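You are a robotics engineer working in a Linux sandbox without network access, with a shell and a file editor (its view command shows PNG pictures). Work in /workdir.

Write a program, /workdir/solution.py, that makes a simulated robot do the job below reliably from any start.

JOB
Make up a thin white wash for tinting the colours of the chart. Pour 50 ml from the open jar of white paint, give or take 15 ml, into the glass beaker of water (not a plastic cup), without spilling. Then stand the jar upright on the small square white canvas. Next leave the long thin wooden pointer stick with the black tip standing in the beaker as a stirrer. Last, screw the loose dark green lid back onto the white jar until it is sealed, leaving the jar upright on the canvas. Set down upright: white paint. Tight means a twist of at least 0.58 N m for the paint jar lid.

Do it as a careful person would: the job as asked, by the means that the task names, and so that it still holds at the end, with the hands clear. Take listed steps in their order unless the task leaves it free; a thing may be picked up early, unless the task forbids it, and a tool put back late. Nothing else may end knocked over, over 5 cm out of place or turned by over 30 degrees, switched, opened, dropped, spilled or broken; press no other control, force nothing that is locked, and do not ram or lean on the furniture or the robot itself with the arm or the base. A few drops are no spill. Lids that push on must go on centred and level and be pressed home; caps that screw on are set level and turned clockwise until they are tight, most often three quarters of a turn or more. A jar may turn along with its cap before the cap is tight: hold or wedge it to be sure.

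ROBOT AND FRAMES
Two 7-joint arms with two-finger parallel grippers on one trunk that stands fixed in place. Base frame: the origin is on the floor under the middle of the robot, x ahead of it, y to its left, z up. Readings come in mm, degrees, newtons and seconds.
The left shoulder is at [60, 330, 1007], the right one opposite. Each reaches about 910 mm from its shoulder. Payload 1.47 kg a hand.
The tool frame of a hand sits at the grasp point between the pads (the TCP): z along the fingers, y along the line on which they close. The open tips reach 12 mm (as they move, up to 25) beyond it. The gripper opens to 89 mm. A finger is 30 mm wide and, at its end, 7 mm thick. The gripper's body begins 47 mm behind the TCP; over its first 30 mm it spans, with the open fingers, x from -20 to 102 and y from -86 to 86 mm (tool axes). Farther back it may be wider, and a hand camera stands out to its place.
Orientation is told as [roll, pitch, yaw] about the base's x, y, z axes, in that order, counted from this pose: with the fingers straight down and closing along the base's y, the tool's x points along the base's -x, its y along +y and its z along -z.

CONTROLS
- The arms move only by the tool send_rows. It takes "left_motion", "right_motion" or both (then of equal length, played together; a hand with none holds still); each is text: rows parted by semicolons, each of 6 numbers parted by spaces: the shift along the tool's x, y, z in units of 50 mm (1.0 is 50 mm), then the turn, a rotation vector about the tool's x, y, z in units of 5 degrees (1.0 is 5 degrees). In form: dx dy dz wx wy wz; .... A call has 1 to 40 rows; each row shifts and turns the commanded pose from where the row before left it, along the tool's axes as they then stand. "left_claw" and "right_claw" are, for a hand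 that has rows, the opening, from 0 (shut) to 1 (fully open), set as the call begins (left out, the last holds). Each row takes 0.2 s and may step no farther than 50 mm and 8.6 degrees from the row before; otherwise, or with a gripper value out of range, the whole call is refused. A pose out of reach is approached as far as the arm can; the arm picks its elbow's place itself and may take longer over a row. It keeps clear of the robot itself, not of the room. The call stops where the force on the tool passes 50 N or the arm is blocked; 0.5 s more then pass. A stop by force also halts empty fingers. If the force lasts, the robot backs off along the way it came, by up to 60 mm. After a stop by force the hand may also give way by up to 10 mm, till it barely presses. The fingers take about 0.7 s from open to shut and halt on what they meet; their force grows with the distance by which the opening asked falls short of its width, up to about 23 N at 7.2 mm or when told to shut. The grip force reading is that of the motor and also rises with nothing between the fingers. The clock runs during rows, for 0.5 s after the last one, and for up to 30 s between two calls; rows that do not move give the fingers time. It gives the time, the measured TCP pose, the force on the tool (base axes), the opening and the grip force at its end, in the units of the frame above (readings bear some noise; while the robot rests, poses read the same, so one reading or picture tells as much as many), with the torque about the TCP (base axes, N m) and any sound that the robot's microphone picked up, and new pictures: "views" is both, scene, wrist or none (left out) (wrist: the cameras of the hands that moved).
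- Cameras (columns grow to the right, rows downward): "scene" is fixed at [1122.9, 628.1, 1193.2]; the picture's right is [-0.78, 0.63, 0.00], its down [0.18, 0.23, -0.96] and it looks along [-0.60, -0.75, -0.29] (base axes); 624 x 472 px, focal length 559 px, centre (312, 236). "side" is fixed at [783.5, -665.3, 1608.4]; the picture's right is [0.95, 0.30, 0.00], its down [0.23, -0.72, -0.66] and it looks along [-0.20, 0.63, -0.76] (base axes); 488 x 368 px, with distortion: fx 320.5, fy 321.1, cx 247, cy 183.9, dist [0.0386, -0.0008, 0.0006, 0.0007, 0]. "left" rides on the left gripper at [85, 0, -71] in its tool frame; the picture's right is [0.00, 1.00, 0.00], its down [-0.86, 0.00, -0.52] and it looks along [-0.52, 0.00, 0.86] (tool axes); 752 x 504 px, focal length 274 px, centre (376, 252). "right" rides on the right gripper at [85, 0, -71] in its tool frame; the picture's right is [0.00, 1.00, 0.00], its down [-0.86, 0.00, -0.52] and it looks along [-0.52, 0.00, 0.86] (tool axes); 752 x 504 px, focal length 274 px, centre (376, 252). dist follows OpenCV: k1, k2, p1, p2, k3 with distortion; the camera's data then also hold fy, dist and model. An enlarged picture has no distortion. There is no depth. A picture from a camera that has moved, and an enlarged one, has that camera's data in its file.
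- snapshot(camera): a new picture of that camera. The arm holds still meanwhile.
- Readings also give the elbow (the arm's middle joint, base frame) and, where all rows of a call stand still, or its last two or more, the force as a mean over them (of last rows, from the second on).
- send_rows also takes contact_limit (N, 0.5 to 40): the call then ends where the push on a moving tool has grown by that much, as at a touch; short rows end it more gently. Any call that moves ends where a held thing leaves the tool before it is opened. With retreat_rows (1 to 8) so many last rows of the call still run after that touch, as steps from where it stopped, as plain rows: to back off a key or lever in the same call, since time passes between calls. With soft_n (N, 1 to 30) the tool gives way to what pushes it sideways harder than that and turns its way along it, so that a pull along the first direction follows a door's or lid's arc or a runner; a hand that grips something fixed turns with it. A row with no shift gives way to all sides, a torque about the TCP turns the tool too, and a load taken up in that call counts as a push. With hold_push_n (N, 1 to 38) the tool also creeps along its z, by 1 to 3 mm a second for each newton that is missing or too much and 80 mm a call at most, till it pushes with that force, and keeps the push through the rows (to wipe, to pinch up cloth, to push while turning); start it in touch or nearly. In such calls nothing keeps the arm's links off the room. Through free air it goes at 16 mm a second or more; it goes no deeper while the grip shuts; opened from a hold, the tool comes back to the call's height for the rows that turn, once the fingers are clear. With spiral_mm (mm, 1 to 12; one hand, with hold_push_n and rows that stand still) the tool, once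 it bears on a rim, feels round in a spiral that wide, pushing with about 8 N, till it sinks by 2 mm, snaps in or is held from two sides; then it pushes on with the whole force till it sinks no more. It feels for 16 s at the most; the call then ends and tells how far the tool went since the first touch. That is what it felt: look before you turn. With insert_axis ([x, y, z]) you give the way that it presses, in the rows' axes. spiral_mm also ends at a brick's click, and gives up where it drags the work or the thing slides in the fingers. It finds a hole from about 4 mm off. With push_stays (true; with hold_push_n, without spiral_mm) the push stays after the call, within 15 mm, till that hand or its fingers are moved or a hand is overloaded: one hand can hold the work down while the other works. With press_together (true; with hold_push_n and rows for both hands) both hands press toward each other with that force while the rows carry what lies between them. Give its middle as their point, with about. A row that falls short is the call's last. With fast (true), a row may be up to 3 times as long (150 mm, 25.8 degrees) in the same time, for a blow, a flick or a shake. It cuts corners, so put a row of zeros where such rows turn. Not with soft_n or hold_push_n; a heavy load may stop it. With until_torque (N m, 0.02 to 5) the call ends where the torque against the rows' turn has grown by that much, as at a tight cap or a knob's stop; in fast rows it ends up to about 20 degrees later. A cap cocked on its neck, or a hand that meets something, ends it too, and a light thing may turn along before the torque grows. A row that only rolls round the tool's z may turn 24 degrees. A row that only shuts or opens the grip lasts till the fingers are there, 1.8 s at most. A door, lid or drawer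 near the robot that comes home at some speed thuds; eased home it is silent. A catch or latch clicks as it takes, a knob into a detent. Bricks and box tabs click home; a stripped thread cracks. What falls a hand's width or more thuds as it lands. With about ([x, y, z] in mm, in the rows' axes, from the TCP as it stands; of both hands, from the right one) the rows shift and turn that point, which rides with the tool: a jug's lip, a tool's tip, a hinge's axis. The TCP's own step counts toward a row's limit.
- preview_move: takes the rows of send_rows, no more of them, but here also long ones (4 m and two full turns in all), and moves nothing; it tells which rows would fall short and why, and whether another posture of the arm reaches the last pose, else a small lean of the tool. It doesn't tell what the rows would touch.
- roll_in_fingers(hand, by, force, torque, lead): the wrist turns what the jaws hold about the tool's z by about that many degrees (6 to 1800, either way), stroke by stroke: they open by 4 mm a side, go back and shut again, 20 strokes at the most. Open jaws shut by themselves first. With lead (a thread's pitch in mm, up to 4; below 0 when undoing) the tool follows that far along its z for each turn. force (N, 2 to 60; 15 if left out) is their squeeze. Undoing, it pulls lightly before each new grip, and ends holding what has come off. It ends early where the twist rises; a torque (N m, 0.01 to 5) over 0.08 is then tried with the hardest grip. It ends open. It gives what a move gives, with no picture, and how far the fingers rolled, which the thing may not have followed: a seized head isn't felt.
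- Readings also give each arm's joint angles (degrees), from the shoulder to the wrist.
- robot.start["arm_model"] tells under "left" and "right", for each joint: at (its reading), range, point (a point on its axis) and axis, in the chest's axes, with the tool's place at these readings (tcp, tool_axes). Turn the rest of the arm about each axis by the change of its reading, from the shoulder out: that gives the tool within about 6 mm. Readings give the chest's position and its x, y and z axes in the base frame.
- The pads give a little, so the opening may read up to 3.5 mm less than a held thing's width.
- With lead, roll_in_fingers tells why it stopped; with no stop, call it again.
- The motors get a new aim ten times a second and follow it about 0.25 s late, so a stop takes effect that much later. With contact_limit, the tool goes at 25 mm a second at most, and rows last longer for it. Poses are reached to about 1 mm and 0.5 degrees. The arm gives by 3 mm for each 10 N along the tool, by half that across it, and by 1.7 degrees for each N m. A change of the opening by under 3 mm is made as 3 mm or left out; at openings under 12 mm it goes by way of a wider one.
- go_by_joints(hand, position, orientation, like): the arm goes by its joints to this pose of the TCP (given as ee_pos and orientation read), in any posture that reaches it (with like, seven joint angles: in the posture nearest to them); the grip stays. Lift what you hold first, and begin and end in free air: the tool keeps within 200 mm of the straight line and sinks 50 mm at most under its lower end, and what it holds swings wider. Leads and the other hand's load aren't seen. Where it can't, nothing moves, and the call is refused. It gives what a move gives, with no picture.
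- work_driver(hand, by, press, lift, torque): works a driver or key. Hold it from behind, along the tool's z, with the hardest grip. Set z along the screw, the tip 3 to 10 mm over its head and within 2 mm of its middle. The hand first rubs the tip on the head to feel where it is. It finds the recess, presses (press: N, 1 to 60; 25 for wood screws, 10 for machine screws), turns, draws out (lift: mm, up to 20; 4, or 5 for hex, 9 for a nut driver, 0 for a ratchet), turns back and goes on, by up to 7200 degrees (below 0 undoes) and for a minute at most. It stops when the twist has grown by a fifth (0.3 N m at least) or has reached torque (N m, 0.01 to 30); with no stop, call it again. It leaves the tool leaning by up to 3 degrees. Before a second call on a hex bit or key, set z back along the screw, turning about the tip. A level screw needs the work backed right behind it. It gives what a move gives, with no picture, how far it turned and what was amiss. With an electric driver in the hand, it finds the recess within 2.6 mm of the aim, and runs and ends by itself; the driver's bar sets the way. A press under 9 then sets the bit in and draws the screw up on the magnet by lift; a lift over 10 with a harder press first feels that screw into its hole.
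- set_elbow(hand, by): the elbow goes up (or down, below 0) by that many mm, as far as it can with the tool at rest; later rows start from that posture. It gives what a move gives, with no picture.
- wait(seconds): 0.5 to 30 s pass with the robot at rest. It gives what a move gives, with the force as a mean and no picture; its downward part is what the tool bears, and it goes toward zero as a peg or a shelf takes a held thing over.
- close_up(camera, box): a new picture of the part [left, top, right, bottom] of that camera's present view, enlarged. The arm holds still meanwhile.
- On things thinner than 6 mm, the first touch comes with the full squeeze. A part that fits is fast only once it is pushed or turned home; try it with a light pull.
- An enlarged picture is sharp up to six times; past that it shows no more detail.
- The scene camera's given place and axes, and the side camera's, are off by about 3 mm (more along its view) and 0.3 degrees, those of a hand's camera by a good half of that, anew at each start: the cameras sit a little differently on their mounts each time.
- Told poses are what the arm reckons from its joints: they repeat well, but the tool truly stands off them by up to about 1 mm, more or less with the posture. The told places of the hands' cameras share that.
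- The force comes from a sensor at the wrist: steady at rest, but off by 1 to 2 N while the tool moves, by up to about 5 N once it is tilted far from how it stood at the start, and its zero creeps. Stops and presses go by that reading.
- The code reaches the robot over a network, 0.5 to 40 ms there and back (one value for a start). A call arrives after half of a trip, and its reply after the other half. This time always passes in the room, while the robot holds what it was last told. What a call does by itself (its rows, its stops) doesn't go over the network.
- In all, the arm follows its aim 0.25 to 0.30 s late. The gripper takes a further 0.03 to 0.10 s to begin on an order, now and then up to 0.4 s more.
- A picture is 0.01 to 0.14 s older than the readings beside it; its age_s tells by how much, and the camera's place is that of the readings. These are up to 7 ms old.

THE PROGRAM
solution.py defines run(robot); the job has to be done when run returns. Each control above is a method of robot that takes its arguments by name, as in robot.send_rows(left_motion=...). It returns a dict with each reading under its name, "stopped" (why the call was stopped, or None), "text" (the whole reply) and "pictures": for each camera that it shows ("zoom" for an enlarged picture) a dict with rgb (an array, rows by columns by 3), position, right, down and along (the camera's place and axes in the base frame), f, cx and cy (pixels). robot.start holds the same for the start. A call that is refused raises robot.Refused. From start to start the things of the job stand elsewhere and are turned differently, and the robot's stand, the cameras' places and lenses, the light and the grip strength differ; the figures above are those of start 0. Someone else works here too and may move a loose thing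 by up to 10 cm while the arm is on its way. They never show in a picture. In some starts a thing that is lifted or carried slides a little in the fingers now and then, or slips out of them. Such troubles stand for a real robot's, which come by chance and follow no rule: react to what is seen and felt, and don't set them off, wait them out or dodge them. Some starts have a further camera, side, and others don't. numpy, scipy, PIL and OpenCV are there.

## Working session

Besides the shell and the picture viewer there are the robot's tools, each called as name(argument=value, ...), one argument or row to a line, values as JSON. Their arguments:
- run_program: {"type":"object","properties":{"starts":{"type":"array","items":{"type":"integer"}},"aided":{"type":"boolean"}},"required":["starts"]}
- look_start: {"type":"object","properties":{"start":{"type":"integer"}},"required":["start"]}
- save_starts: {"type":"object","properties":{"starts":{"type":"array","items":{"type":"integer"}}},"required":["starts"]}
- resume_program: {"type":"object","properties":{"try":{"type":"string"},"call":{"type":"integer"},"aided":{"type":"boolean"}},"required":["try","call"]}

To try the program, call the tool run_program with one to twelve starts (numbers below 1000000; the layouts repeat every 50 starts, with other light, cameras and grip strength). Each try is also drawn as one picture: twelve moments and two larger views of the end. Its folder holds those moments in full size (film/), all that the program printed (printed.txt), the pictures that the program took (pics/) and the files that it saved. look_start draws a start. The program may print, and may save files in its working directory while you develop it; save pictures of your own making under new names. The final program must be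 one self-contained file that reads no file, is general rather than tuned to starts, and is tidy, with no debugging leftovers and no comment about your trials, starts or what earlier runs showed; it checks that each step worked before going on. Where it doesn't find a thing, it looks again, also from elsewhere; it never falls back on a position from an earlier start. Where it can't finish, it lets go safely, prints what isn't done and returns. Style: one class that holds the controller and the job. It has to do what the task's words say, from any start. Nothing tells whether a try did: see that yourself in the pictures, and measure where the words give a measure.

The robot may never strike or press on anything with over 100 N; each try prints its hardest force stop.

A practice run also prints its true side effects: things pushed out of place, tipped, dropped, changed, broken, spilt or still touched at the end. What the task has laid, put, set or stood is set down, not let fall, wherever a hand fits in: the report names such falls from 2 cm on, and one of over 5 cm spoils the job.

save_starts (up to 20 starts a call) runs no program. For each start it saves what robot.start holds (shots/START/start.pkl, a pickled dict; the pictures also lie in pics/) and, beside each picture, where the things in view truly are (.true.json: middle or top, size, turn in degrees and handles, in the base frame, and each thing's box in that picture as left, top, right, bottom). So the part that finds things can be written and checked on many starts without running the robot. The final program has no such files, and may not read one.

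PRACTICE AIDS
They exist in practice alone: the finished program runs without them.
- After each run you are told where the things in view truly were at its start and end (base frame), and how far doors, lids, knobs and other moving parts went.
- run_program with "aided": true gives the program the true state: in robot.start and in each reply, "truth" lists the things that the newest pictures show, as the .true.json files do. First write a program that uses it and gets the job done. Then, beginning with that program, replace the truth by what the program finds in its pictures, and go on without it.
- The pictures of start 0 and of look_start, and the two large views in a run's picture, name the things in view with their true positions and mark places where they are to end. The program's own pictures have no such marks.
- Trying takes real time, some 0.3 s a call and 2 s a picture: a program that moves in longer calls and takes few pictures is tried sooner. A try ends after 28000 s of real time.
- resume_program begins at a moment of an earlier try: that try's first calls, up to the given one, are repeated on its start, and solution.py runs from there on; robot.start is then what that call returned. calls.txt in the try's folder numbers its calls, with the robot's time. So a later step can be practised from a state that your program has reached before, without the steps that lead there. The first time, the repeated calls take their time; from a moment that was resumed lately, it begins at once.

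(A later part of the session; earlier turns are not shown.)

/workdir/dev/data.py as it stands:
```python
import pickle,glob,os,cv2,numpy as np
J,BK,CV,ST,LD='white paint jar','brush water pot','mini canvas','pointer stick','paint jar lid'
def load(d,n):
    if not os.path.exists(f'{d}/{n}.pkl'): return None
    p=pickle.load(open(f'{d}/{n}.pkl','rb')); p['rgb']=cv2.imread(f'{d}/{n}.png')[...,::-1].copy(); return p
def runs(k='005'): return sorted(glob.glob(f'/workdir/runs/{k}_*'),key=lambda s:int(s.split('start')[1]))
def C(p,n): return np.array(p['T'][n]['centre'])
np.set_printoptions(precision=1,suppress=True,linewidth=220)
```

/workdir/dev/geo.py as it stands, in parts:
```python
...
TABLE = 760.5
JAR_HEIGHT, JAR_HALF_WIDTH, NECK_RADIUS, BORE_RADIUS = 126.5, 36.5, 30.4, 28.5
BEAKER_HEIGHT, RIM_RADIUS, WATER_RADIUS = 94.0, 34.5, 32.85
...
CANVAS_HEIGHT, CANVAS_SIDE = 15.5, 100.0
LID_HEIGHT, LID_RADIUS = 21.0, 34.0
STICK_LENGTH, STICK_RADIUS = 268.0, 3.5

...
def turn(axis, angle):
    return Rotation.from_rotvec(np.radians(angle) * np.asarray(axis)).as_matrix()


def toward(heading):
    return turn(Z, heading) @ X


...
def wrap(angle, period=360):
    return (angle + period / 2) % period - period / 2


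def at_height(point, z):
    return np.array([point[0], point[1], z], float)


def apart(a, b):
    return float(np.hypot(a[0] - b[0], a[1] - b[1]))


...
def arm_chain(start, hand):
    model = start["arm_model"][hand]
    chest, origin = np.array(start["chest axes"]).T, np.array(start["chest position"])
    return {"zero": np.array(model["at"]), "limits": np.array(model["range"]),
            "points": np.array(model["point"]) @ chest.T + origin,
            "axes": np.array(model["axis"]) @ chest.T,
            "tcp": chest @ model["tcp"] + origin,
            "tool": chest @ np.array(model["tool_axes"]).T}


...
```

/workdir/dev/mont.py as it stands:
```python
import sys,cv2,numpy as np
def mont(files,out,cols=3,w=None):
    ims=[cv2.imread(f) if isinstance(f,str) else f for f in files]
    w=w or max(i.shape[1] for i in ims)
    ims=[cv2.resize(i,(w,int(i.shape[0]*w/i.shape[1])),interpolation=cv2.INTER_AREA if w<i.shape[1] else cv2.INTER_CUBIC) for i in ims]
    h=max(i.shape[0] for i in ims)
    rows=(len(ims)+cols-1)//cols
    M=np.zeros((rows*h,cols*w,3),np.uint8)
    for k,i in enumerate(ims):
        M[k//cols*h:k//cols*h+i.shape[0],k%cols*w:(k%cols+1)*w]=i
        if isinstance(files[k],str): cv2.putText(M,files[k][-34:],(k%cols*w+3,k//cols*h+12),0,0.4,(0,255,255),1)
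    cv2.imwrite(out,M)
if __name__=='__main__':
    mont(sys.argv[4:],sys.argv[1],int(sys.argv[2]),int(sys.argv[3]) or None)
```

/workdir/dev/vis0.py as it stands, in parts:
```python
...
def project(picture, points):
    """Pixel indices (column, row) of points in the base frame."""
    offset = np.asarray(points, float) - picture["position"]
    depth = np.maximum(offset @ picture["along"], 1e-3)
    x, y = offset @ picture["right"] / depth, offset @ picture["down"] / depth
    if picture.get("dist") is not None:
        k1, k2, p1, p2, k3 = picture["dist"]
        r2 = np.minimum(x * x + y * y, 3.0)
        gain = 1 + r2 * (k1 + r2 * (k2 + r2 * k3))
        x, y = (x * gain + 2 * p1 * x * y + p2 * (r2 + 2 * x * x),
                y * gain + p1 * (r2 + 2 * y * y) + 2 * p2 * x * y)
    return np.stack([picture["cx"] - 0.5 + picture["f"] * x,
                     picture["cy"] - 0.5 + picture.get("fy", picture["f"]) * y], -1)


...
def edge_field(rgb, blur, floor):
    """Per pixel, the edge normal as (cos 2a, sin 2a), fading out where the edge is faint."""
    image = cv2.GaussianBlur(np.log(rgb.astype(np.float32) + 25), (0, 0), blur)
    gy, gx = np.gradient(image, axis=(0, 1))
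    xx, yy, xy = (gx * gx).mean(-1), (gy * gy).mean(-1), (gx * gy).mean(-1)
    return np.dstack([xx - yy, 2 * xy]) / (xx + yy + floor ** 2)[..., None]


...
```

View /workdir/v/a.png

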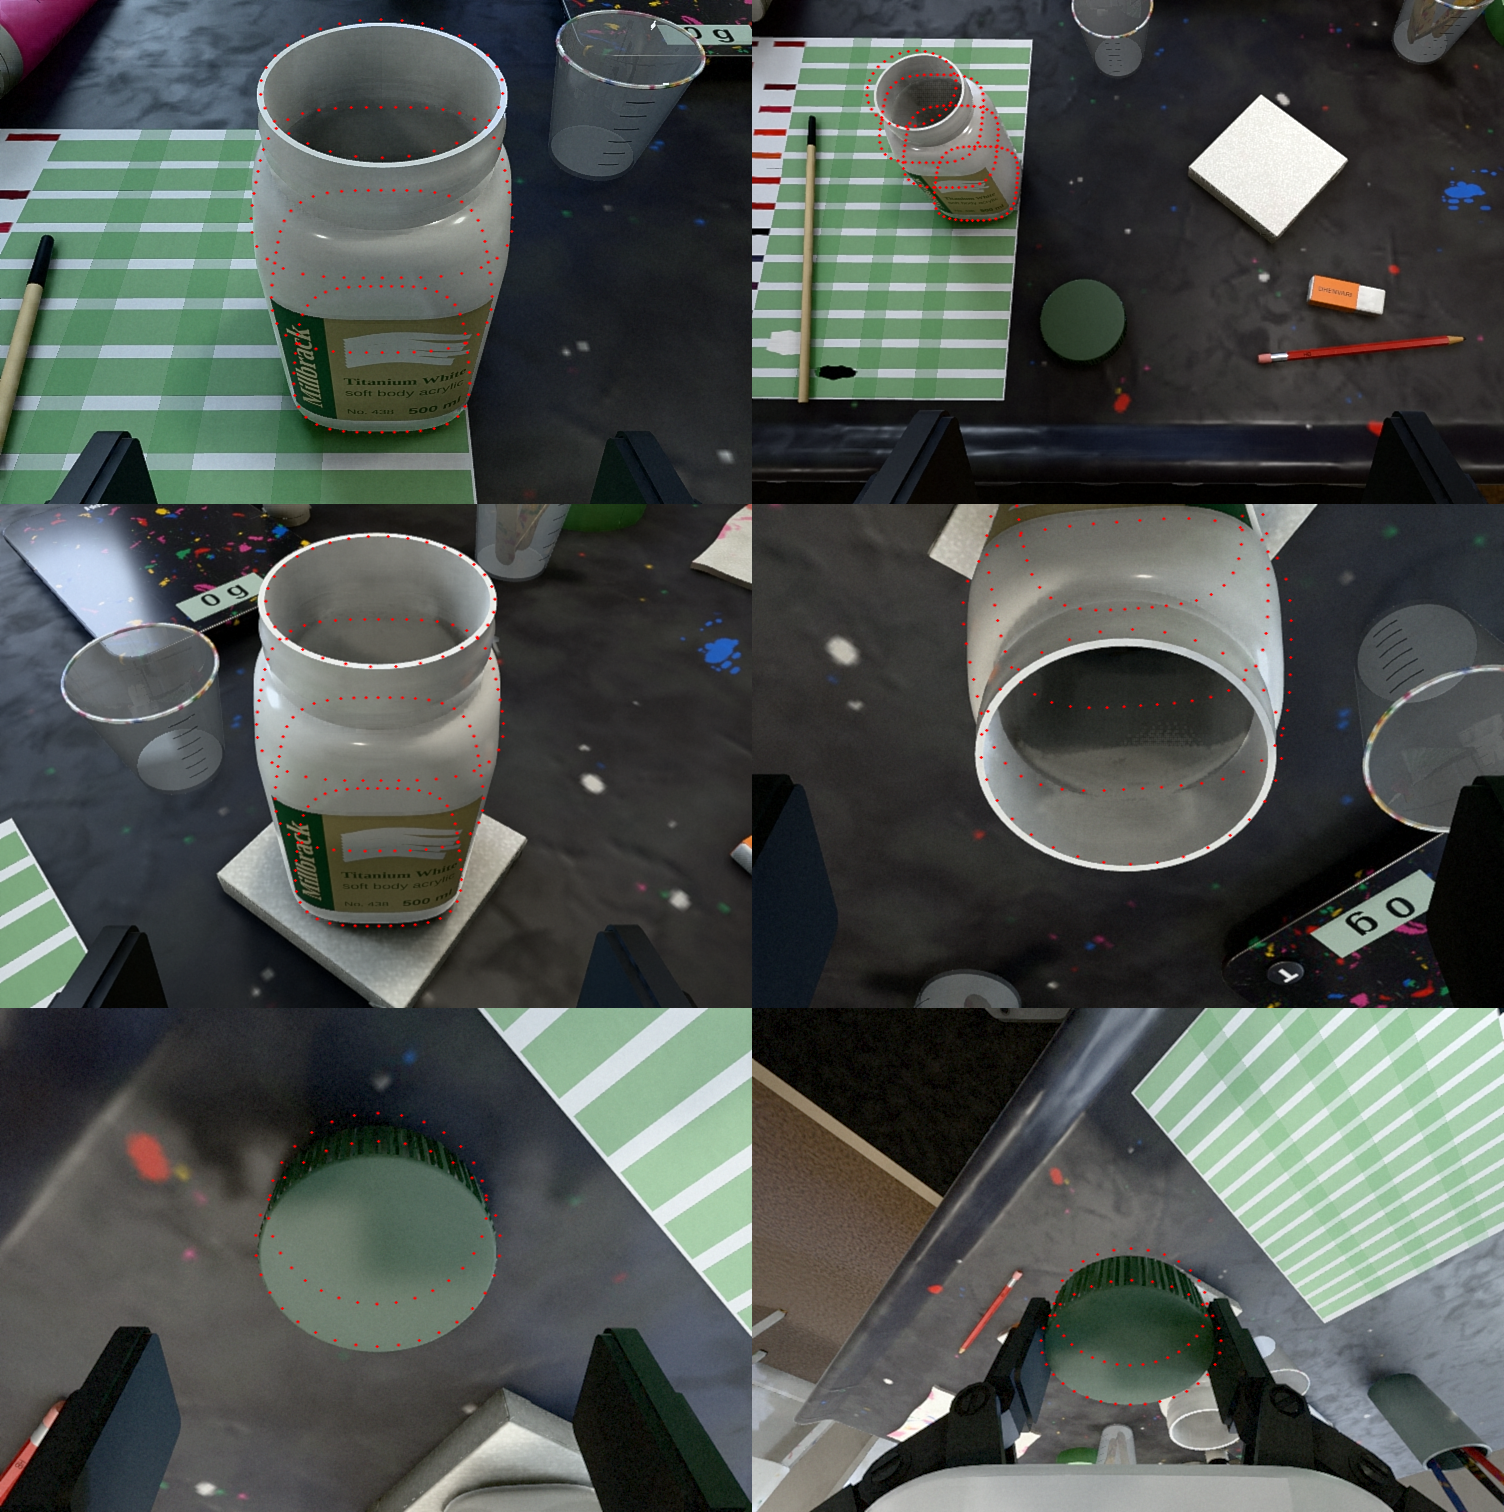

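```bash
cd /workdir; cat > dev/vis.py <<'E'

# ------------------------------------------------------------------ vision

def project(picture, points):
    """Pixel indices (column, row) of points in the base frame."""
    axes = np.array([picture["right"], picture["down"], picture["along"]])
    local = (points - np.asarray(picture["position"])) @ axes.T
    return (picture["f"] * local[..., :2] / np.maximum(local[..., 2:], 1e-3)
            + [picture["cx"] - 0.5, picture["cy"] - 0.5])


def pixels_per_mm(picture, point):
    return picture["f"] / max((point - picture["position"]) @ picture["along"], 40)


def sample(image, pixels):
    """The image's values at pixel indices, zero outside it."""
    flat = np.clip(pixels, -9, 9999).astype(np.float32).reshape(-1, pixels.shape[-2], 2)
    values = cv2.remap(image, flat[..., 0], flat[..., 1], cv2.INTER_LINEAR)
    return values.reshape(pixels.shape[:-1] + image.shape[2:])


def tones(picture, blur):
    """The picture on a log scale, where light and colour cast only shift the values."""
    key = "tones", round(max(blur, 0.7), 1)
    if key not in picture:
        picture[key] = cv2.GaussianBlur(np.log1p(picture["rgb"] / np.float32(25)), (0, 0), key[1])
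    return picture[key]


def tones_at(picture, points, blur=1.0):
    return sample(tones(picture, blur), project(picture, points))


def edge_field(picture, slack, floor):
    """Per pixel, the edge normal as (cos 2a, sin 2a), fading out where the edge is faint."""
    key = "edges", round(slack, 1), floor
    if key not in picture:
        blur = np.clip(0.3 * slack, 0.9, 2.0)
        gy, gx = np.gradient(tones(picture, blur), axis=(0, 1))
        xx, yy, xy = (gx * gx).mean(-1), (gy * gy).mean(-1), (gx * gy).mean(-1)
        field = np.dstack([xx - yy, 2 * xy]) / (xx + yy + np.float32(floor / blur) ** 2)[..., None]
        picture[key] = cv2.GaussianBlur(field, (0, 0), max(0.4 * slack, 0.5))
    return picture[key]


def edge_support(picture, curves, slack, floor=0.04):
    """How well (0 to 1) the picture's edges run along curves, at each of their points."""
    pixels = project(picture, curves)
    du, dv = np.moveaxis(np.gradient(pixels.astype(np.float32), axis=-2), -1, 0)
    cos, sin = np.moveaxis(sample(edge_field(picture, slack, floor), pixels), -1, 0)
    strength = np.hypot(cos, sin) + 1e-6
    agreement = (cos * (dv * dv - du * du) - 2 * sin * du * dv) / (du * du + dv * dv + 1e-6)
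    return strength * np.maximum(agreement / strength, 0) ** 6


def circle(radius, count=48):
    angles = np.arange(count) * 2 * np.pi / count
    return radius * np.stack([np.cos(angles), np.sin(angles), 0 * angles], -1)


def placed(shape, poses, z):
    """A shape's points at every pose (x, y) or (x, y, yaw)."""
    yaw = np.radians(poses[:, 2:3]) if poses.shape[1] > 2 else np.zeros((len(poses), 1))
    flat = (shape[:, 0] + 1j * shape[:, 1]) * np.exp(1j * yaw) + poses[:, :1] + 1j * poses[:, 1:2]
    return np.stack([flat.real, flat.imag, np.broadcast_to(shape[:, 2] + z, flat.shape)], -1)


def flanks(picture, poses, radius, low, high):
    """The two upright lines that bound a cylinder in the picture, at every pose."""
    view = picture["position"][0] - poses[:, 0] + 1j * (picture["position"][1] - poses[:, 1])
    spread = np.arccos(radius / np.maximum(np.abs(view), radius))
    offsets = radius * np.exp(1j * (np.angle(view)[:, None] + np.outer(spread, [-1, 1])))
    feet = np.stack([poses[:, :1] + offsets.real, poses[:, 1:2] + offsets.imag, 0 * offsets.real], -1)
    return feet[:, :, None] + np.outer(np.linspace(low, high, 10), Z)


def grid(halves, steps):
    ticks = [np.arange(-(half // step), half // step + 1) * step for half, step in zip(halves, steps)]
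    return np.stack(np.meshgrid(*ticks, indexing="ij"), -1).reshape(-1, len(ticks))


def fit(score, guess, halves, steps, finest=0.4):
    """The best parameters and their score: a grid search, then finer ones about its peaks."""
    steps = np.array(steps, float)
    candidates = np.asarray(guess, float) + grid(halves, steps)
    while True:
        batches = np.array_split(candidates, len(candidates) // 4000 + 1)
        scores = np.concatenate([score(batch, max(steps[0], 1.5)) for batch in batches])
        if steps[0] <= finest:
            return candidates[np.argmax(scores)], float(scores.max())
        peaks = candidates[np.argsort(-scores)[:40 if steps[0] > 2 else 6]]
        steps /= 2
        candidates = np.unique((peaks[:, None] + grid(steps, steps)).reshape(-1, len(steps)), axis=0)


def find_jar(picture, near, reach):
    """The foot of the open jar, which stands as high as near, from its mouth and flanks."""
    foot = near[2]
    scale = pixels_per_mm(picture, near + JAR_HEIGHT * Z)

    def mouth(poses, slack):
        ring = placed(circle(MOUTH_RADIUS), poses, foot + JAR_HEIGHT)
        return edge_support(picture, ring, slack * scale, 0.06).mean(-1)

    def body(poses, slack):
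        sides = flanks(picture, poses, JAR_HALF_WIDTH + 3, foot + 15, foot + 90)
        inside = tones_at(picture, placed(circle(20, 12), poses, foot + JAR_HEIGHT))
        grey = np.clip(1.5 - np.ptp(inside, axis=-1).mean(-1) / 0.3, 0, 1)
        return grey * mouth(poses, slack) * (0.7 + 0.6 * edge_support(picture, sides, 6 * scale).mean((1, 2)))

    pose, score = fit(body, near[:2], (reach, reach), (4, 4), finest=1)
    pose, _ = fit(mouth, pose, (1.5, 1.5), (0.5, 0.5))
    return at_height(pose, foot), 0.0, score


def jar_yaw(picture, foot):
    """The heading of one of the jar's four faces, from the edges of its label and heel."""
    ring = circle(1, 72)
    section = ring * JAR_HALF_WIDTH / (np.abs(ring) ** 3.5).sum(-1, keepdims=True) ** (1 / 3.5)
    view = at_height(picture["position"] - foot, 0)
    scale = pixels_per_mm(picture, foot + 40 * Z)

    def score(trials, slack):
        poses = np.c_[np.tile(foot[:2], (len(trials), 1)), trials[:, 1]]
        total = 0
        for height in LABEL_EDGES:
            curve = placed(section, poses, foot[2] + height) + trials[:, :1, None] * Z
            seen = (curve - foot) @ view > 0.3 * JAR_HALF_WIDTH * np.linalg.norm(view)
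            total += (edge_support(picture, curve, slack * scale) * seen).sum(-1) / seen.sum(-1)
        return total

    return fit(score, (0, 0), (5, 45), (1, 3), finest=0.5)


def find_beaker(picture, near, reach):
    """The foot of the glass beaker, from its rim, its flanks and the surface of its liquid."""
    scale = pixels_per_mm(picture, at_height(near, TABLE + BEAKER_HEIGHT))

    def score(poses, slack):
        rim = placed(circle(RIM_RADIUS), poses, TABLE + BEAKER_HEIGHT)
        total = edge_support(picture, rim, max(slack, 2.5) * scale).mean(-1)
        best = np.argsort(-total)[:300]
        sides = flanks(picture, poses[best], WATER_RADIUS + 1, TABLE + 10, TABLE + 85)
        surfaces = [edge_support(picture, placed(circle(WATER_RADIUS), poses[best], TABLE + depth),
                                 3 * scale, 0.02).mean(-1) for depth in range(34, 62, 3)]
        total[best] += np.max(surfaces, 0) + 0.5 * edge_support(picture, sides, 3 * scale, 0.02).mean((1, 2))
        return total / 2.5

    pose, quality = fit(score, near[:2], (reach, reach), (4, 4), finest=1)
    return at_height(pose, TABLE), 0.0, quality


def find_canvas(picture, near, reach):
    """The middle of the canvas's top: an even, bright square on the dark table."""
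    top, half = TABLE + CANVAS_HEIGHT, CANVAS_SIDE / 2
    scale = pixels_per_mm(picture, at_height(near, top))
    side = np.linspace([half, 5 - half, 0], [half, half - 5, 0], 10)
    square = np.vstack([side @ turn(Z, angle).T for angle in (0, 90, 180, 270)])

    def contrast(poses, _):
        inside = tones_at(picture, placed(np.vstack([circle(42, 24), circle(20, 8)]), poses, top))
        around = tones_at(picture, placed(circle(75, 24), poses, top))
        return np.percentile(inside.min(-1), 5, axis=-1) - np.where(around > 0, around, 2).mean((1, 2))

    def outline(poses, slack):
        edges = placed(square, poses, top).reshape(len(poses), 4, -1, 3)
        return edge_support(picture, edges, max(slack, 2.5) * scale, 0.1).mean((1, 2))

    rough, brightness = fit(contrast, near[:2], (reach, reach), (6, 6), finest=3)
    pose, score = fit(outline, (*rough, 0), (12, 12, 45), (3, 3, 4), finest=1)
    return at_height(pose, top), pose[2], score * min(1, brightness / 0.4)


def find_lid(picture, near, reach):
    """The middle of the dark green lid's top, which lies as high as near."""
    scale = pixels_per_mm(picture, near)

    def score(poses, slack):
        red, green, blue = np.moveaxis(tones_at(picture, placed(circle(24, 12), poses, near[2]), 2), -1, 0)
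        colour = np.clip((green - (red + blue) / 2) / 0.08, 0, 1).mean(-1)
        ring = placed(circle(LID_RADIUS), poses, near[2])
        return colour * edge_support(picture, ring, slack * scale, 0.025).mean(-1)

    pose, quality = fit(score, near[:2], (reach, reach), (4, 4))
    return at_height(pose, near[2]), 0.0, quality


def wood_support(picture, lines):
    """How well (0 to 1) a thin strip of bare wood runs along straight lines, at each point."""
    across = np.cross(lines[:, -1:] - lines[:, :1], lines - picture["position"])
    across *= (2.6 * STICK_RADIUS) / np.linalg.norm(across, axis=-1, keepdims=True)
    blur = 1.3 * pixels_per_mm(picture, lines.mean((0, 1)))
    warmth = [tones_at(picture, lines + side * across, round(blur)) @ [1, -0.3, -0.7] for side in (0, -1, 1)]
    return np.tanh(np.maximum(warmth[0] - np.maximum(warmth[1], warmth[2]), 0) / 0.15)


def find_stick(picture, near, reach):
    """The middle of the lying pointer stick and the heading of its black tip."""
    z, half = TABLE + STICK_RADIUS + 0.5, STICK_LENGTH / 2
    shaft = np.outer(np.linspace(5 - half, half - TIP_LENGTH - 5, 16), X)
    tip = np.outer(np.linspace(half - TIP_LENGTH + 2, half - 2, 8), X)

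    def score(poses, _):
        total = wood_support(picture, placed(shaft, poses, z)).mean(-1)
        shade = [tones_at(picture, placed(tip + side * Y, poses, z)).mean(-1) for side in (0, -9, 9)]
        wood = tones_at(picture, placed(shaft, poses, z)).mean((1, 2))[:, None]
        black = np.clip((wood - shade[0]) / 0.7, 0, 1) + np.clip((np.minimum(*shade[1:]) - shade[0]) / 0.5, 0, 1)
        return total * (0.6 + 0.2 * black.mean(-1))

    def piece(poses, _):
        return wood_support(picture, placed(np.outer(np.linspace(-90, 90, 12), X), poses, z)).mean(-1)

    trials = []
    for heading in np.arange(0, 180, 2.5):
        offsets = grid((reach, reach), (40, 3)) @ turn(Z, heading)[:2, :2].T
        trials.append(np.c_[near[:2] + offsets, np.full(len(offsets), heading)])
    scores = np.concatenate([piece(poses, 0) for poses in trials])
    found = []
    for x, y, heading in np.vstack(trials)[np.argsort(-scores)[:25]]:
        for flip in (0, 180):
            found += [[*([x, y] + shift * toward(heading)[:2]), heading + flip] for shift in range(-60, 61, 4)]
    found = np.array(found)
    pose, quality = fit(score, found[np.argmax(score(found, 0))], (4, 4, 2), (1, 1, 0.5), finest=0.5)
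    return at_height(pose, z), wrap(pose[2]), quality

E
python3 - <<'E'
s=open('/workdir/dev/geo.py').read()
s=s.replace("JAR_HEIGHT, JAR_HALF_WIDTH, NECK_RADIUS, BORE_RADIUS = 126.5, 36.5, 30.4, 28.5","JAR_HEIGHT, JAR_HALF_WIDTH, NECK_RADIUS, MOUTH_RADIUS = 126.5, 36.5, 30.4, 29.6\nLABEL_EDGES = 9.0, 68.0")
s=s.replace("LID_RADIUS = 21.0, 34.0","LID_RADIUS = 21.0, 33.3").replace("STICK_LENGTH, STICK_RADIUS = 268.0, 3.5","STICK_LENGTH, STICK_RADIUS, TIP_LENGTH = 268.0, 3.5, 30.0")
open('/workdir/dev/geo.py','w').write(s)
E
cat > dev/tv.py <<'E'
exec(open('dev/geo.py').read()); exec(open('dev/vis.py').read())
from data import *
import sys,time
rng=np.random.default_rng(0)
T={'jar':(find_jar,J,'ovL ovR ovRz j1a j1b put1b top0 top1 ld0',-63),'bk':(find_beaker,BK,'ovL ovR ovLz bk1 bk2 p00 st0 st4 st4z',-48),'cv':(find_canvas,CV,'ovR ovRz cv0',8),'ld':(find_lid,LD,'ovL ovR ovRz ld0 ld1',10.5),'st':(find_stick,ST,'ovL ovR st0 st1',0)}
for k in sys.argv[1:]:
    f,th,ns,dz=T[k]
    for n in ns.split():
        out=[];t=time.time()
        for d in runs():
            p=load(d,n); c=C(p,th)+dz*Z
            if k=='jar': c[2]=760.8 if c[2]<770 else 776
            wide=n in('ovL','ovR')
            near=at_height([700,p['position'][1]],c[2]) if wide else c+np.r_[rng.uniform(-60,60,2),0]
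            q,y,s=f(p,near,400 if wide else 130); e=q-c
            out.append('%.0f,%.0f%s/%02d'%(e[0],e[1],'' if k not in('cv','st') else ',%.0f'%wrap(y-p['T'][th]['yaw'],90 if k=='cv' else 360),s*100))
        print(k,n,'%.1fs'%((time.time()-t)/12),' '.join(out),flush=True)
E
(python3 dev/tv.py jar cv ld > /tmp/a.txt 2>&1 &  python3 dev/tv.py bk st > /tmp/b.txt 2>&1; wait); cat /tmp/a.txt /tmp/b.txt
```

```text
jar ovL 0.6s -0,-2/70 0,-1/81 -1,-2/70 4,-3/62 -1,-1/66 2,-3/76 3,-6/76 3,-2/64 -1,-1/80 3,-2/67 -3,-6/72 2,-2/64
jar ovR 0.6s 71,-129/45 92,-130/49 82,-133/49 -1,-2/50 -1,2/46 90,-139/53 80,-130/48 78,-132/44 -0,0/46 78,-138/46 68,-132/44 68,-130/45
jar ovRz 0.2s -1,0/52 1,-1/46 1,-4/52 -0,-2/57 -0,3/58 -1,-1/57 -2,-2/48 -2,-4/49 -0,-0/56 -2,-0/51 -3,-5/50 -4,-2/49
jar j1a 0.2s -2,-1/64 1,0/66 -3,-3/52 3,-2/63 0,-1/55 1,-3/64 2,-1/62 2,0/63 -1,-1/59 2,-1/63 -1,-2/61 2,-1/59
jar j1b 0.2s -2,-0/60 2,1/66 -6,-1/39 4,-1/63 -2,-0/58 1,-2/62 3,-1/58 3,1/57 -2,-0/58 1,-1/62 0,-2/60 1,-1/64
jar put1b 0.2s -1,1/61 1,-0/69 -2,-5/66 1,-2/70 -2,2/54 -1,-1/69 -0,-2/62 1,-0/65 1,-2/60 -2,1/65 -3,-1/58 -3,3/68
jar top0 0.2s 1,-1/62 3,-1/66 1,1/66 -3,-1/64 1,-1/63 -1,0/63 2,-3/62 1,-3/63 -1,-0/68 0,-4/69 -3,1/70 -2,3/70
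jar top1 0.2s 0,-1/57 2,-0/58 0,2/54 -3,-1/58 1,-1/58 -1,1/58 2,-3/60 1,-2/54 -1,0/56 -0,-3/59 -2,1/52 -2,3/56
jar ld0 0.2s -72,29/10 0,-1/49 -70,8/08 -60,2/11 -66,2/12 -1,-1/13 -70,19/09 -56,-8/12 -78,38/05 -76,11/08 -70,21/10 -78,14/12
cv ovR 0.2s -1,2,0/78 2,-0,0/80 1,-3,0/79 0,-3,0/85 -0,2,0/81 -0,-2,0/86 -2,-1,0/75 -2,-3,0/82 0,-1,1/78 -3,0,0/78 -3,-2,0/87 -3,-0,1/80
cv ovRz 0.1s -1,2,0/78 2,-1,0/76 0,-4,0/76 -0,-3,0/76 -0,2,0/76 -1,-2,0/74 -1,-1,0/74 -3,-3,0/78 0,-1,1/74 -3,0,0/80 -2,-3,0/78 -3,-1,0/72
cv cv0 0.1s -0,2,0/76 2,-0,0/77 1,-3,0/74 0,-3,0/75 0,2,0/75 -0,-2,0/76 -1,-1,0/72 -2,-3,0/76 1,-1,1/72 -2,1,0/77 -3,-2,0/75 -3,-1,0/70
ld ovL 0.3s -1,0/91 -1,2/91 -0,-0/92 4,-0/90 -0,2/79 2,-1/88 2,-3/90 1,-1/91 466,598/40 2,-1/87 -3,-2/89 1,0/87
ld ovR 0.3s 0,0/90 2,-1/87 2,-4/86 0,-2/91 0,2/91 -1,-2/90 -0,-2/93 0,-3/91 0,-0/85 -1,-1/90 -0,-3/92 -1,-2/93
ld ovRz 0.2s 1,1/82 2,-0/78 2,-3/80 0,-3/76 0,2/76 -1,-2/74 -0,-2/82 -0,-3/84 0,-0/79 -1,-1/86 -1,-3/86 -2,-2/88
ld ld0 0.2s 1,1/75 2,-0/72 2,-3/71 0,-2/69 0,2/68 -1,-2/64 -0,-3/77 -0,-3/82 -0,-0/67 -1,-0/79 -1,-3/82 -2,-2/81
ld ld1 0.1s 1,0/72 2,1/68 0,2/75 -3,-0/71 1,-0/56 -1,1/58 2,-2/64 3,-2/70 -1,1/64 -0,-2/72 -2,0/61 -1,2/71
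bk ovL 0.5s -2,3/38 0,2/46 -78,-403/34 2,-2/35 -71,-333/40 -44,-393/44 2,1/42 1,4/39 -83,-277/35 -87,-308/37 6,2/36 4,-0/36
bk ovR 0.5s -233,-392/41 -186,-508/59 -228,-475/50 -249,-394/49 -257,-387/43 -193,-471/45 -201,-480/51 -220,-382/51 -235,-339/52 -246,-389/46 -261,-532/44 -243,-508/44
bk ovLz 0.2s -1,2/50 1,3/56 -3,-4/40 4,-1/43 -5,-2/41 -1,-2/53 1,1/53 3,3/48 -3,-1/45 -1,-0/42 2,-1/46 4,1/41
bk bk1 0.2s -1,1/50 5,3/49 2,-4/49 2,-3/53 -2,1/46 -1,-1/53 -1,-3/52 2,-6/50 -0,-0/53 -4,-1/51 -3,-4/51 -2,-1/51
bk bk2 0.2s 0,2/54 4,1/55 2,-4/54 1,-3/55 -1,2/55 -1,-1/55 -0,-2/55 3,-4/52 -1,-0/55 -4,-1/54 -2,-3/54 -1,0/52
bk p00 0.2s 2,3/53 6,3/50 4,-2/52 7,1/50 3,6/51 6,5/51 1,-1/51 -1,-6/46 5,3/49 -4,-1/55 -2,-4/52 -2,-1/51
bk st0 0.2s -2,2/42 2,3/36 -4,-4/39 5,-1/23 -4,-1/25 -1,-0/45 -0,1/44 2,3/37 -2,-2/36 -0,-0/27 -1,-1/19 2,0/24
bk st4 0.2s -87,-25/25 187,73/32 93,94/24 140,-37/23 -66,-33/23 -83,30/27 153,103/27 -79,50/25 112,-7/26 142,-27/23 131,54/36 154,76/31
bk st4z 0.2s -11,31/22 -16,30/21 -21,37/21 53,-39/20 57,41/20 -12,22/21 -17,24/23 -13,30/23 112,-7/23 68,-35/20 72,54/25 88,74/24
st ovL 1.7s 1,1,-0/95 -1,2,-0/71 -2,-1,0/84 4,0,0/81 -1,0,0/95 1,-1,0/95 2,-1,0/89 2,2,-0/88 -0,0,0/96 1,0,0/95 -0,-1,-0/95 2,0,0/93
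st ovR 1.7s 1,1,0/93 4,-1,0/95 2,-3,-0/94 0,-2,0/96 -0,3,0/95 -1,-3,0/96 -1,-2,0/93 1,-4,-0/94 1,1,0/95 -2,-1,0/95 -3,-6,0/95 -2,-4,0/94
st st0 0.3s 1,-0,-0/96 2,1,-0/72 0,-1,0/90 6,-1,0/84 1,-1,0/97 1,-1,0/96 5,-1,-0/94 3,1,0/90 0,-1,0/97 4,-0,0/96 -1,-2,-0/97 3,-1,0/96
st st1 0.3s 2,-2,-0/96 1,-2,-0/96 -0,0,0/95 -0,-2,0/96 -0,-1,0/96 1,1,0/96 2,1,0/95 4,-1,0/96 1,-1,0/96 0,-1,0/96 9,0,-0/95 1,-1,0/95
```

```bash
cd /workdir; python3 dev/mont.py v/a.png 3 620 runs/005_start{4,5,13}/ovLz.png runs/005_start{5,16}/st0.png runs/005_start16/{st1,st4,st6,st8}.png
```

```text
(no output)
```

View /workdir/v/a.png

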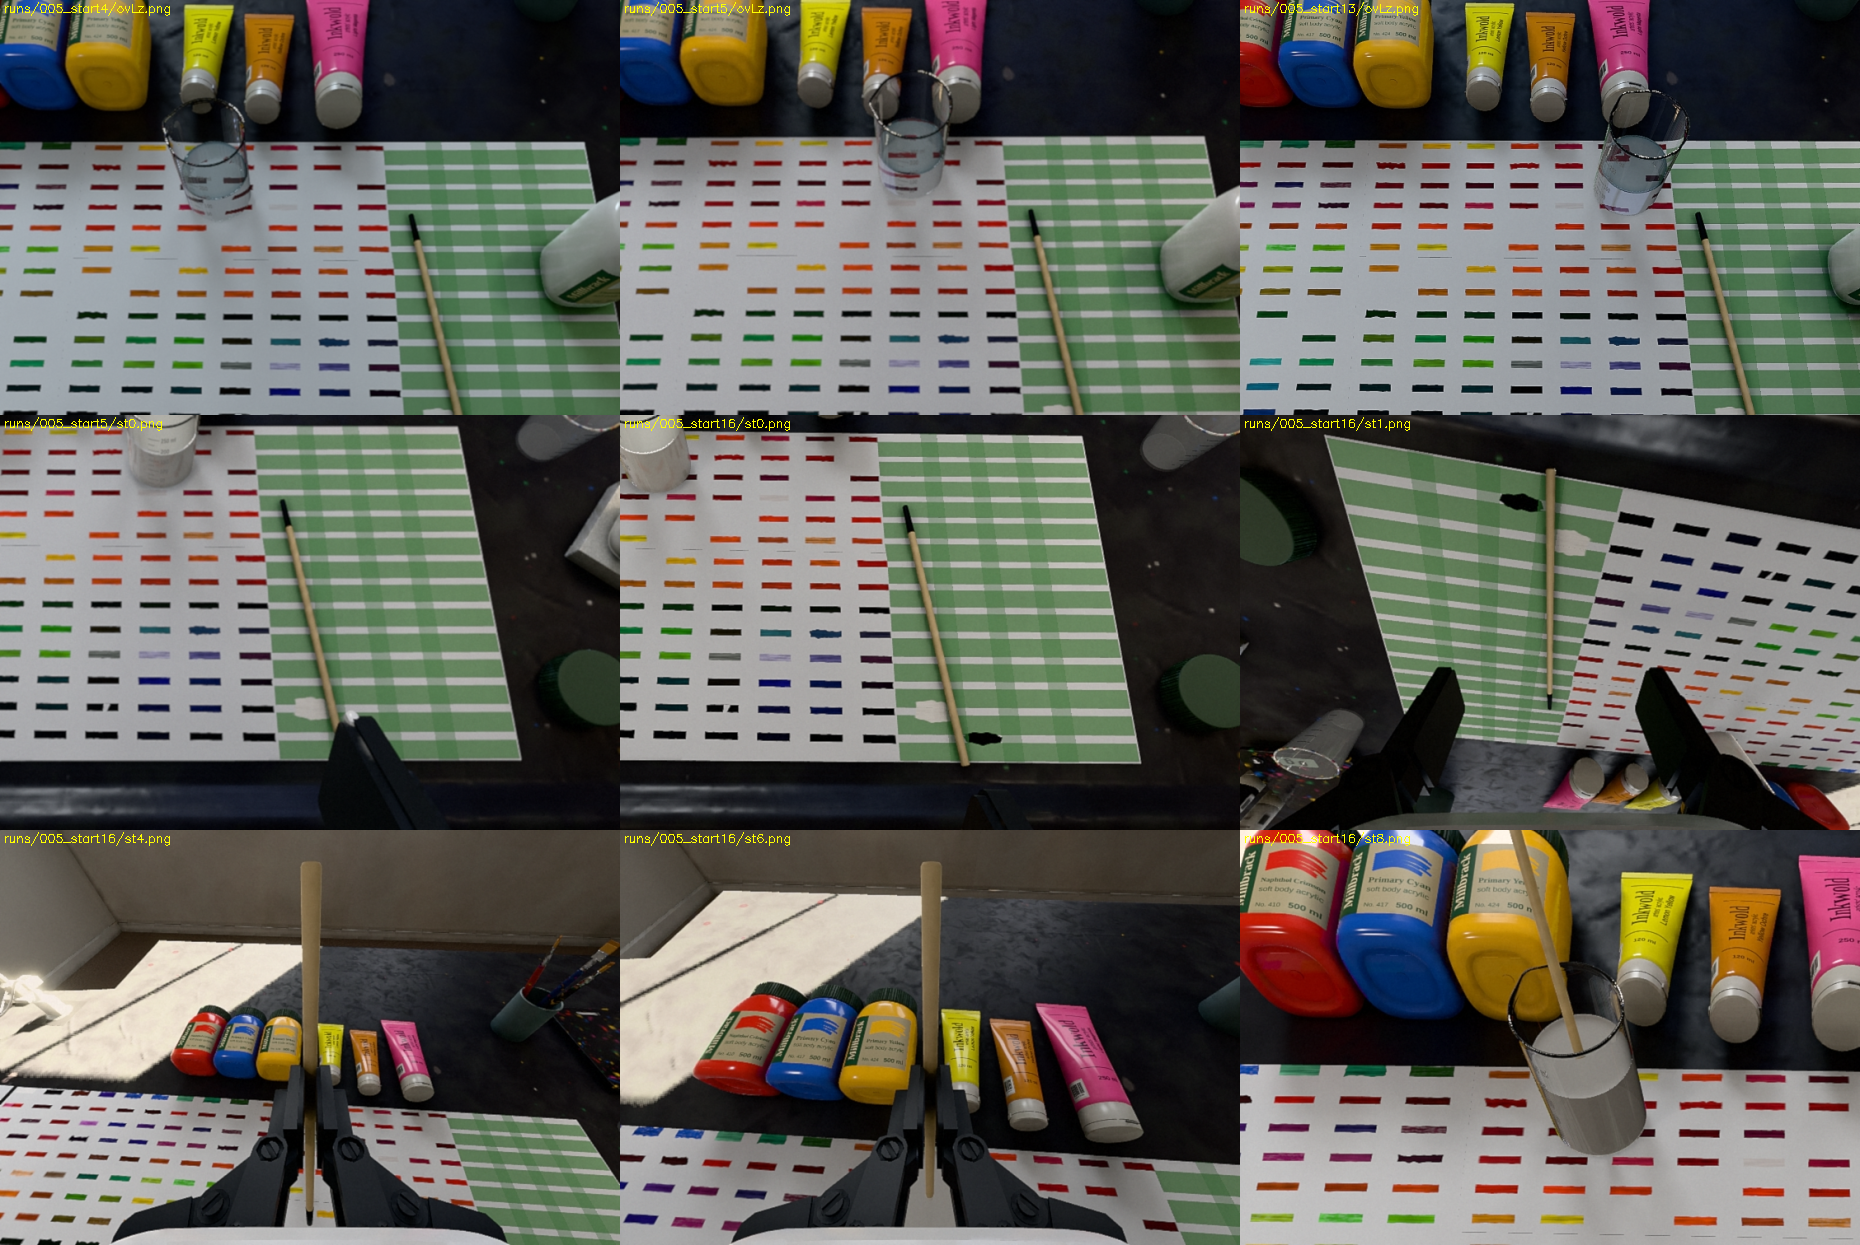

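```bash
cd /workdir; python3 - <<'E'
s=open('/workdir/dev/vis.py').read()
i=s.index('def find_jar'); j=s.index('def jar_yaw')
s=s[:i]+'''def mouth_support(picture, centres, slack, axes=np.eye(3)):
    """How well the outer and inner edge of the jar's mouth show about each centre."""
    rings = np.array([circle(NECK_RADIUS), circle(BORE_RADIUS)]) @ axes.T
    slack *= pixels_per_mm(picture, centres.mean(0))
    return edge_support(picture, centres[:, None, None] + rings, slack).mean((1, 2))


def find_jar(picture, near, reach):
    """The foot of the open white jar, which stands as high as near."""
    brightest = np.percentile(tones(picture, 1).min(-1), 95)
    collar = circle(JAR_HALF_WIDTH - 6, 16)

    def score(poses, slack):
        shoulder = tones_at(picture, placed(collar, poses, near[2] + 85))
        pale = np.clip(2.6 + (np.percentile(shoulder.min(-1), 60, axis=-1) - brightest) / 0.35, 0, 1)
        grey = np.clip(1.6 - np.ptp(shoulder, axis=-1).mean(-1) / 0.25, 0, 1)
        mouths = np.c_[poses, np.full(len(poses), near[2] + JAR_HEIGHT)]
        return pale * grey * mouth_support(picture, mouths, slack)

    pose, quality = fit(score, near[:2], (reach, reach), (4, 4))
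    return at_height(pose, near[2]), 0.0, quality


'''+s[j:]
s=s.replace("score(batch, max(steps[0], 1.5))","score(batch, max(steps[0], 0.8))")
s=s.replace("return colour * edge_support(picture, ring, slack * scale, 0.025)","return colour * edge_support(picture, ring, max(slack, 1.5) * scale, 0.025)")
open('/workdir/dev/vis.py','w').write(s)
s=open('/workdir/dev/geo.py').read()
s=s.replace("MOUTH_RADIUS = 126.5, 36.5, 30.4, 29.6","BORE_RADIUS = 126.5, 36.5, 30.4, 28.7")
open('/workdir/dev/geo.py','w').write(s)
E
cat > dev/tv2.py <<'E'
exec(open('dev/geo.py').read()); exec(open('dev/vis.py').read())
from data import *
import sys,time
T={'jar':(find_jar,J,'ovRz j1a j1b put1b top1 ld0 ovLz cv0 bk1 st8',-63),'bk':(find_beaker,BK,'ovLz bk1 st8 ovRz ld0 j1a st0',-48),'cv':(find_canvas,CV,'ovRz cv0 ld0 put1b ovLz bk1 st8',8),'ld':(find_lid,LD,'ovRz ld1 ovLz bk1 st8 top0',10.5),'st':(find_stick,ST,'ovLz ovRz st1 ld0 st8 cv0',0)}
for k in sys.argv[1:]:
    f,th,ns,dz=T[k]
    for n in ns.split():
        out=[];t=time.time()
        for d in runs():
            p=load(d,n); c=C(p,th)+dz*Z
            if k=='jar': c[2]=760.8 if c[2]<770 or c[2]>780 else 776
            zz=c[2]+(60 if k in('jar','bk') else 0)
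            near=at_height(p['position']+p['along']*(zz-p['position'][2])/p['along'][2],c[2])
            q,y,s=f(p,near,280); e=apart(q,c)
            out.append(('%3d ' if e<9 else '(%2d)')%(s*100))
        print(k,'%6s'%n,'%.1fs'%((time.time()-t)/12),' '.join(out),flush=True)
E
(python3 dev/tv2.py jar cv ld > /tmp/a.txt 2>&1 &  python3 dev/tv2.py bk st > /tmp/b.txt 2>&1; wait); cat /tmp/a.txt /tmp/b.txt
cat > dev/t.py <<'E'
exec(open('dev/geo.py').read()); exec(open('dev/vis.py').read())
from data import *
for k,n in (('005','ovRz'),('005','j1a'),('005','j1b'),('005','put1b'),('005','hold0'),('006','j2a'),('006','j2b'),('006','put1b')):
    out=[]
    for d in runs(k):
        p=load(d,n); c=C(p,J); c[2]=760.8 if c[2]<830 else 776
        q=c if n=='hold0' else find_jar(p,c,20)[0]; (dz,y),s=jar_yaw(p,q); out.append('%.0f(%.0f/%d)'%(wrap(y-p['T'][J]['yaw'],90),dz,s*50))
    print(n,' '.join(out))
E
python3 dev/t.py
```

```text
jar   ovRz 0.7s  77   70   76   78   78   75   75   74   81   74   72   72 
jar    j1a 0.6s  80   83   62   83   70   80   77   80   73   78   80   77 
jar    j1b 0.6s  76   72   46   79   58   81   60   62   58   80   63   79 
jar  put1b 0.6s  68   80   78   81   51   80   63   70   70   64   60   61 
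jar   top1 0.7s  71   77   62   76   74   75   74   55   75   68   53   55 
jar    ld0 0.7s (17)  68  (10) (18) (19) (16) (10) (17) (12) (10) (16) (14)
jar   ovLz 0.6s (29) (44) (37) (32)  51  (40) (44) (30) (34)  44  (31) (38)
jar    cv0 0.6s (13) (14) (12) (14) (11) (12) (12) (12) (11) (11) (13) (12)
jar    bk1 0.6s (48) (45) (57) (51) (48) (52) (58) (55) (35) (53) (49) (59)
jar    st8 0.6s (48) (53) (43) (52) (55) (54) (56) (47) (48) (55) (43) (43)
cv   ovRz 0.2s  77   75   75   75   74   74   72   78   72   79   77   72 
cv    cv0 0.1s  77   77   75   76   74   76   72   77   72   77   76   71 
cv    ld0 0.1s (41) (24) (21) (27) (39) (22) (24) (21) (35) (27) (39) (38)
cv  put1b 0.2s (24) (13) (17) (22) (22) (16) (18) (18) (19) (15) (16) (17)
cv   ovLz 0.1s (21) (37) (29) (33) (23) (37) (36) (33) (15) (29) (27) (28)
cv    bk1 0.1s (12) (33) (20) ( 4) ( 5) (21) (20) (13) (12) (10) ( 7) (16)
cv    st8 0.1s ( 7) (24) (22) (16) (11) (27) (11) (12) (10) ( 6) ( 3) (25)
ld   ovRz 0.2s  82   79   80   76   76   74   82   84   79   87   86   87 
ld    ld1 0.3s  72   69   75   71   52   58   65   71   64   72   64   69 
ld   ovLz 0.3s (24) (29) (23) (22) (26) (22) (21) (22) (21) (22) (23) (21)
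ld    bk1 0.3s (26) (25) (32) (26) (33) (29) (29) (24) (26) (28) (32) (33)
ld    st8 0.2s (15) (34) (14) (15) (13) (24) (16) (16) (17) (17) ( 4) ( 6)
ld   top0 0.2s (51)  53  (41) (33) (27) (42) (43)  43  (30) (50) (43) (39)
bk   ovLz 0.4s  48   56   39   42   39   53   52   49   43   41   45   41 
bk    bk1 0.4s  48   48   46   52   45   51   50   49   52   48   48   49 
bk    st8 0.4s  49   52   47   48   50   51   54   52   48   49   54   49 
bk   ovRz 0.4s (39) (52) (44) (47) (33) (43) (48) (46) (51) (44) (43) (38)
bk    ld0 0.4s (41) (51) (46) (48) (35) (43) (48) (46) (51) (44) (44) (44)
bk    j1a 0.4s (43) (40) (41) (46) (43) (41) (38) (42) (44) (42) (41) (42)
bk    st0 0.3s  41   36   38  (23)  24   44   42   37   35   26   18   24 
st   ovLz 0.7s  97  (72)  74   79   97  (72)  78   78  (75)  77   97   97 
st   ovRz 0.8s (59) (42) (59) (62) (54) (50) (60) (59)  97  (53) (59) (59)
st    st1 0.8s  96   96   95   96   96   96   95   96   96   96   95   95 
st    ld0 1.0s (36) (31) (29) (32) (33) (31) (30) (31) (39) (33) (31) (34)
st    st8 1.0s (60) (72) (71) (59) (60) (72) (72) (71) (64) (61) (70) (70)
st    cv0 0.8s (41) (40) (20) (18) (55) (18) (16) (19) (18) (26) (29) (23)
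ovRz -2(-2/38) 0(2/40) 0(0/41) 3(-2/39) 9(5/35) 2(0/39) 3(-1/40) -2(3/41) 2(4/45) 0(-3/32) -4(1/41) -3(1/41)
j1a -2(2/48) 2(6/48) -3(6/44) 9(6/48) 0(6/49) 6(6/47) 3(6/50) 3(5/48) 0(2/51) 6(6/45) 3(6/46) 2(2/44)
j1b 0(0/44) 2(-4/43) 16(-2/33) 2(-2/43) -2(6/35) 0(-1/44) 3(3/38) 2(2/37) 0(3/36) 2(-1/45) 0(-3/40) 2(0/45)
put1b 2(0/39) 0(-2/42) -3(-0/36) -0(-0/40) -0(6/29) -0(-0/41) 0(-0/41) -0(-3/44) -0(-3/39) -2(2/34) -0(5/33) 4(4/31)
hold0 -4(-6/41) 2(6/34) 9(5/22) 2(1/30) -0(0/33) 9(-3/24) 5(-2/30) 2(-4/36) 3(1/33) -14(4/30) -0(6/24) -16(-6/22)
j2a 2(2/48) 9(6/48) 3(6/49) -0(-4/44) 2(4/46)
j2b 0(0/42) 0(-0/43) 0(-2/43) -0(-5/36) 0(2/41)
put1b 1(1/42) -2(0/39) -1(-0/42) 8(4/37) -0(2/36)
```

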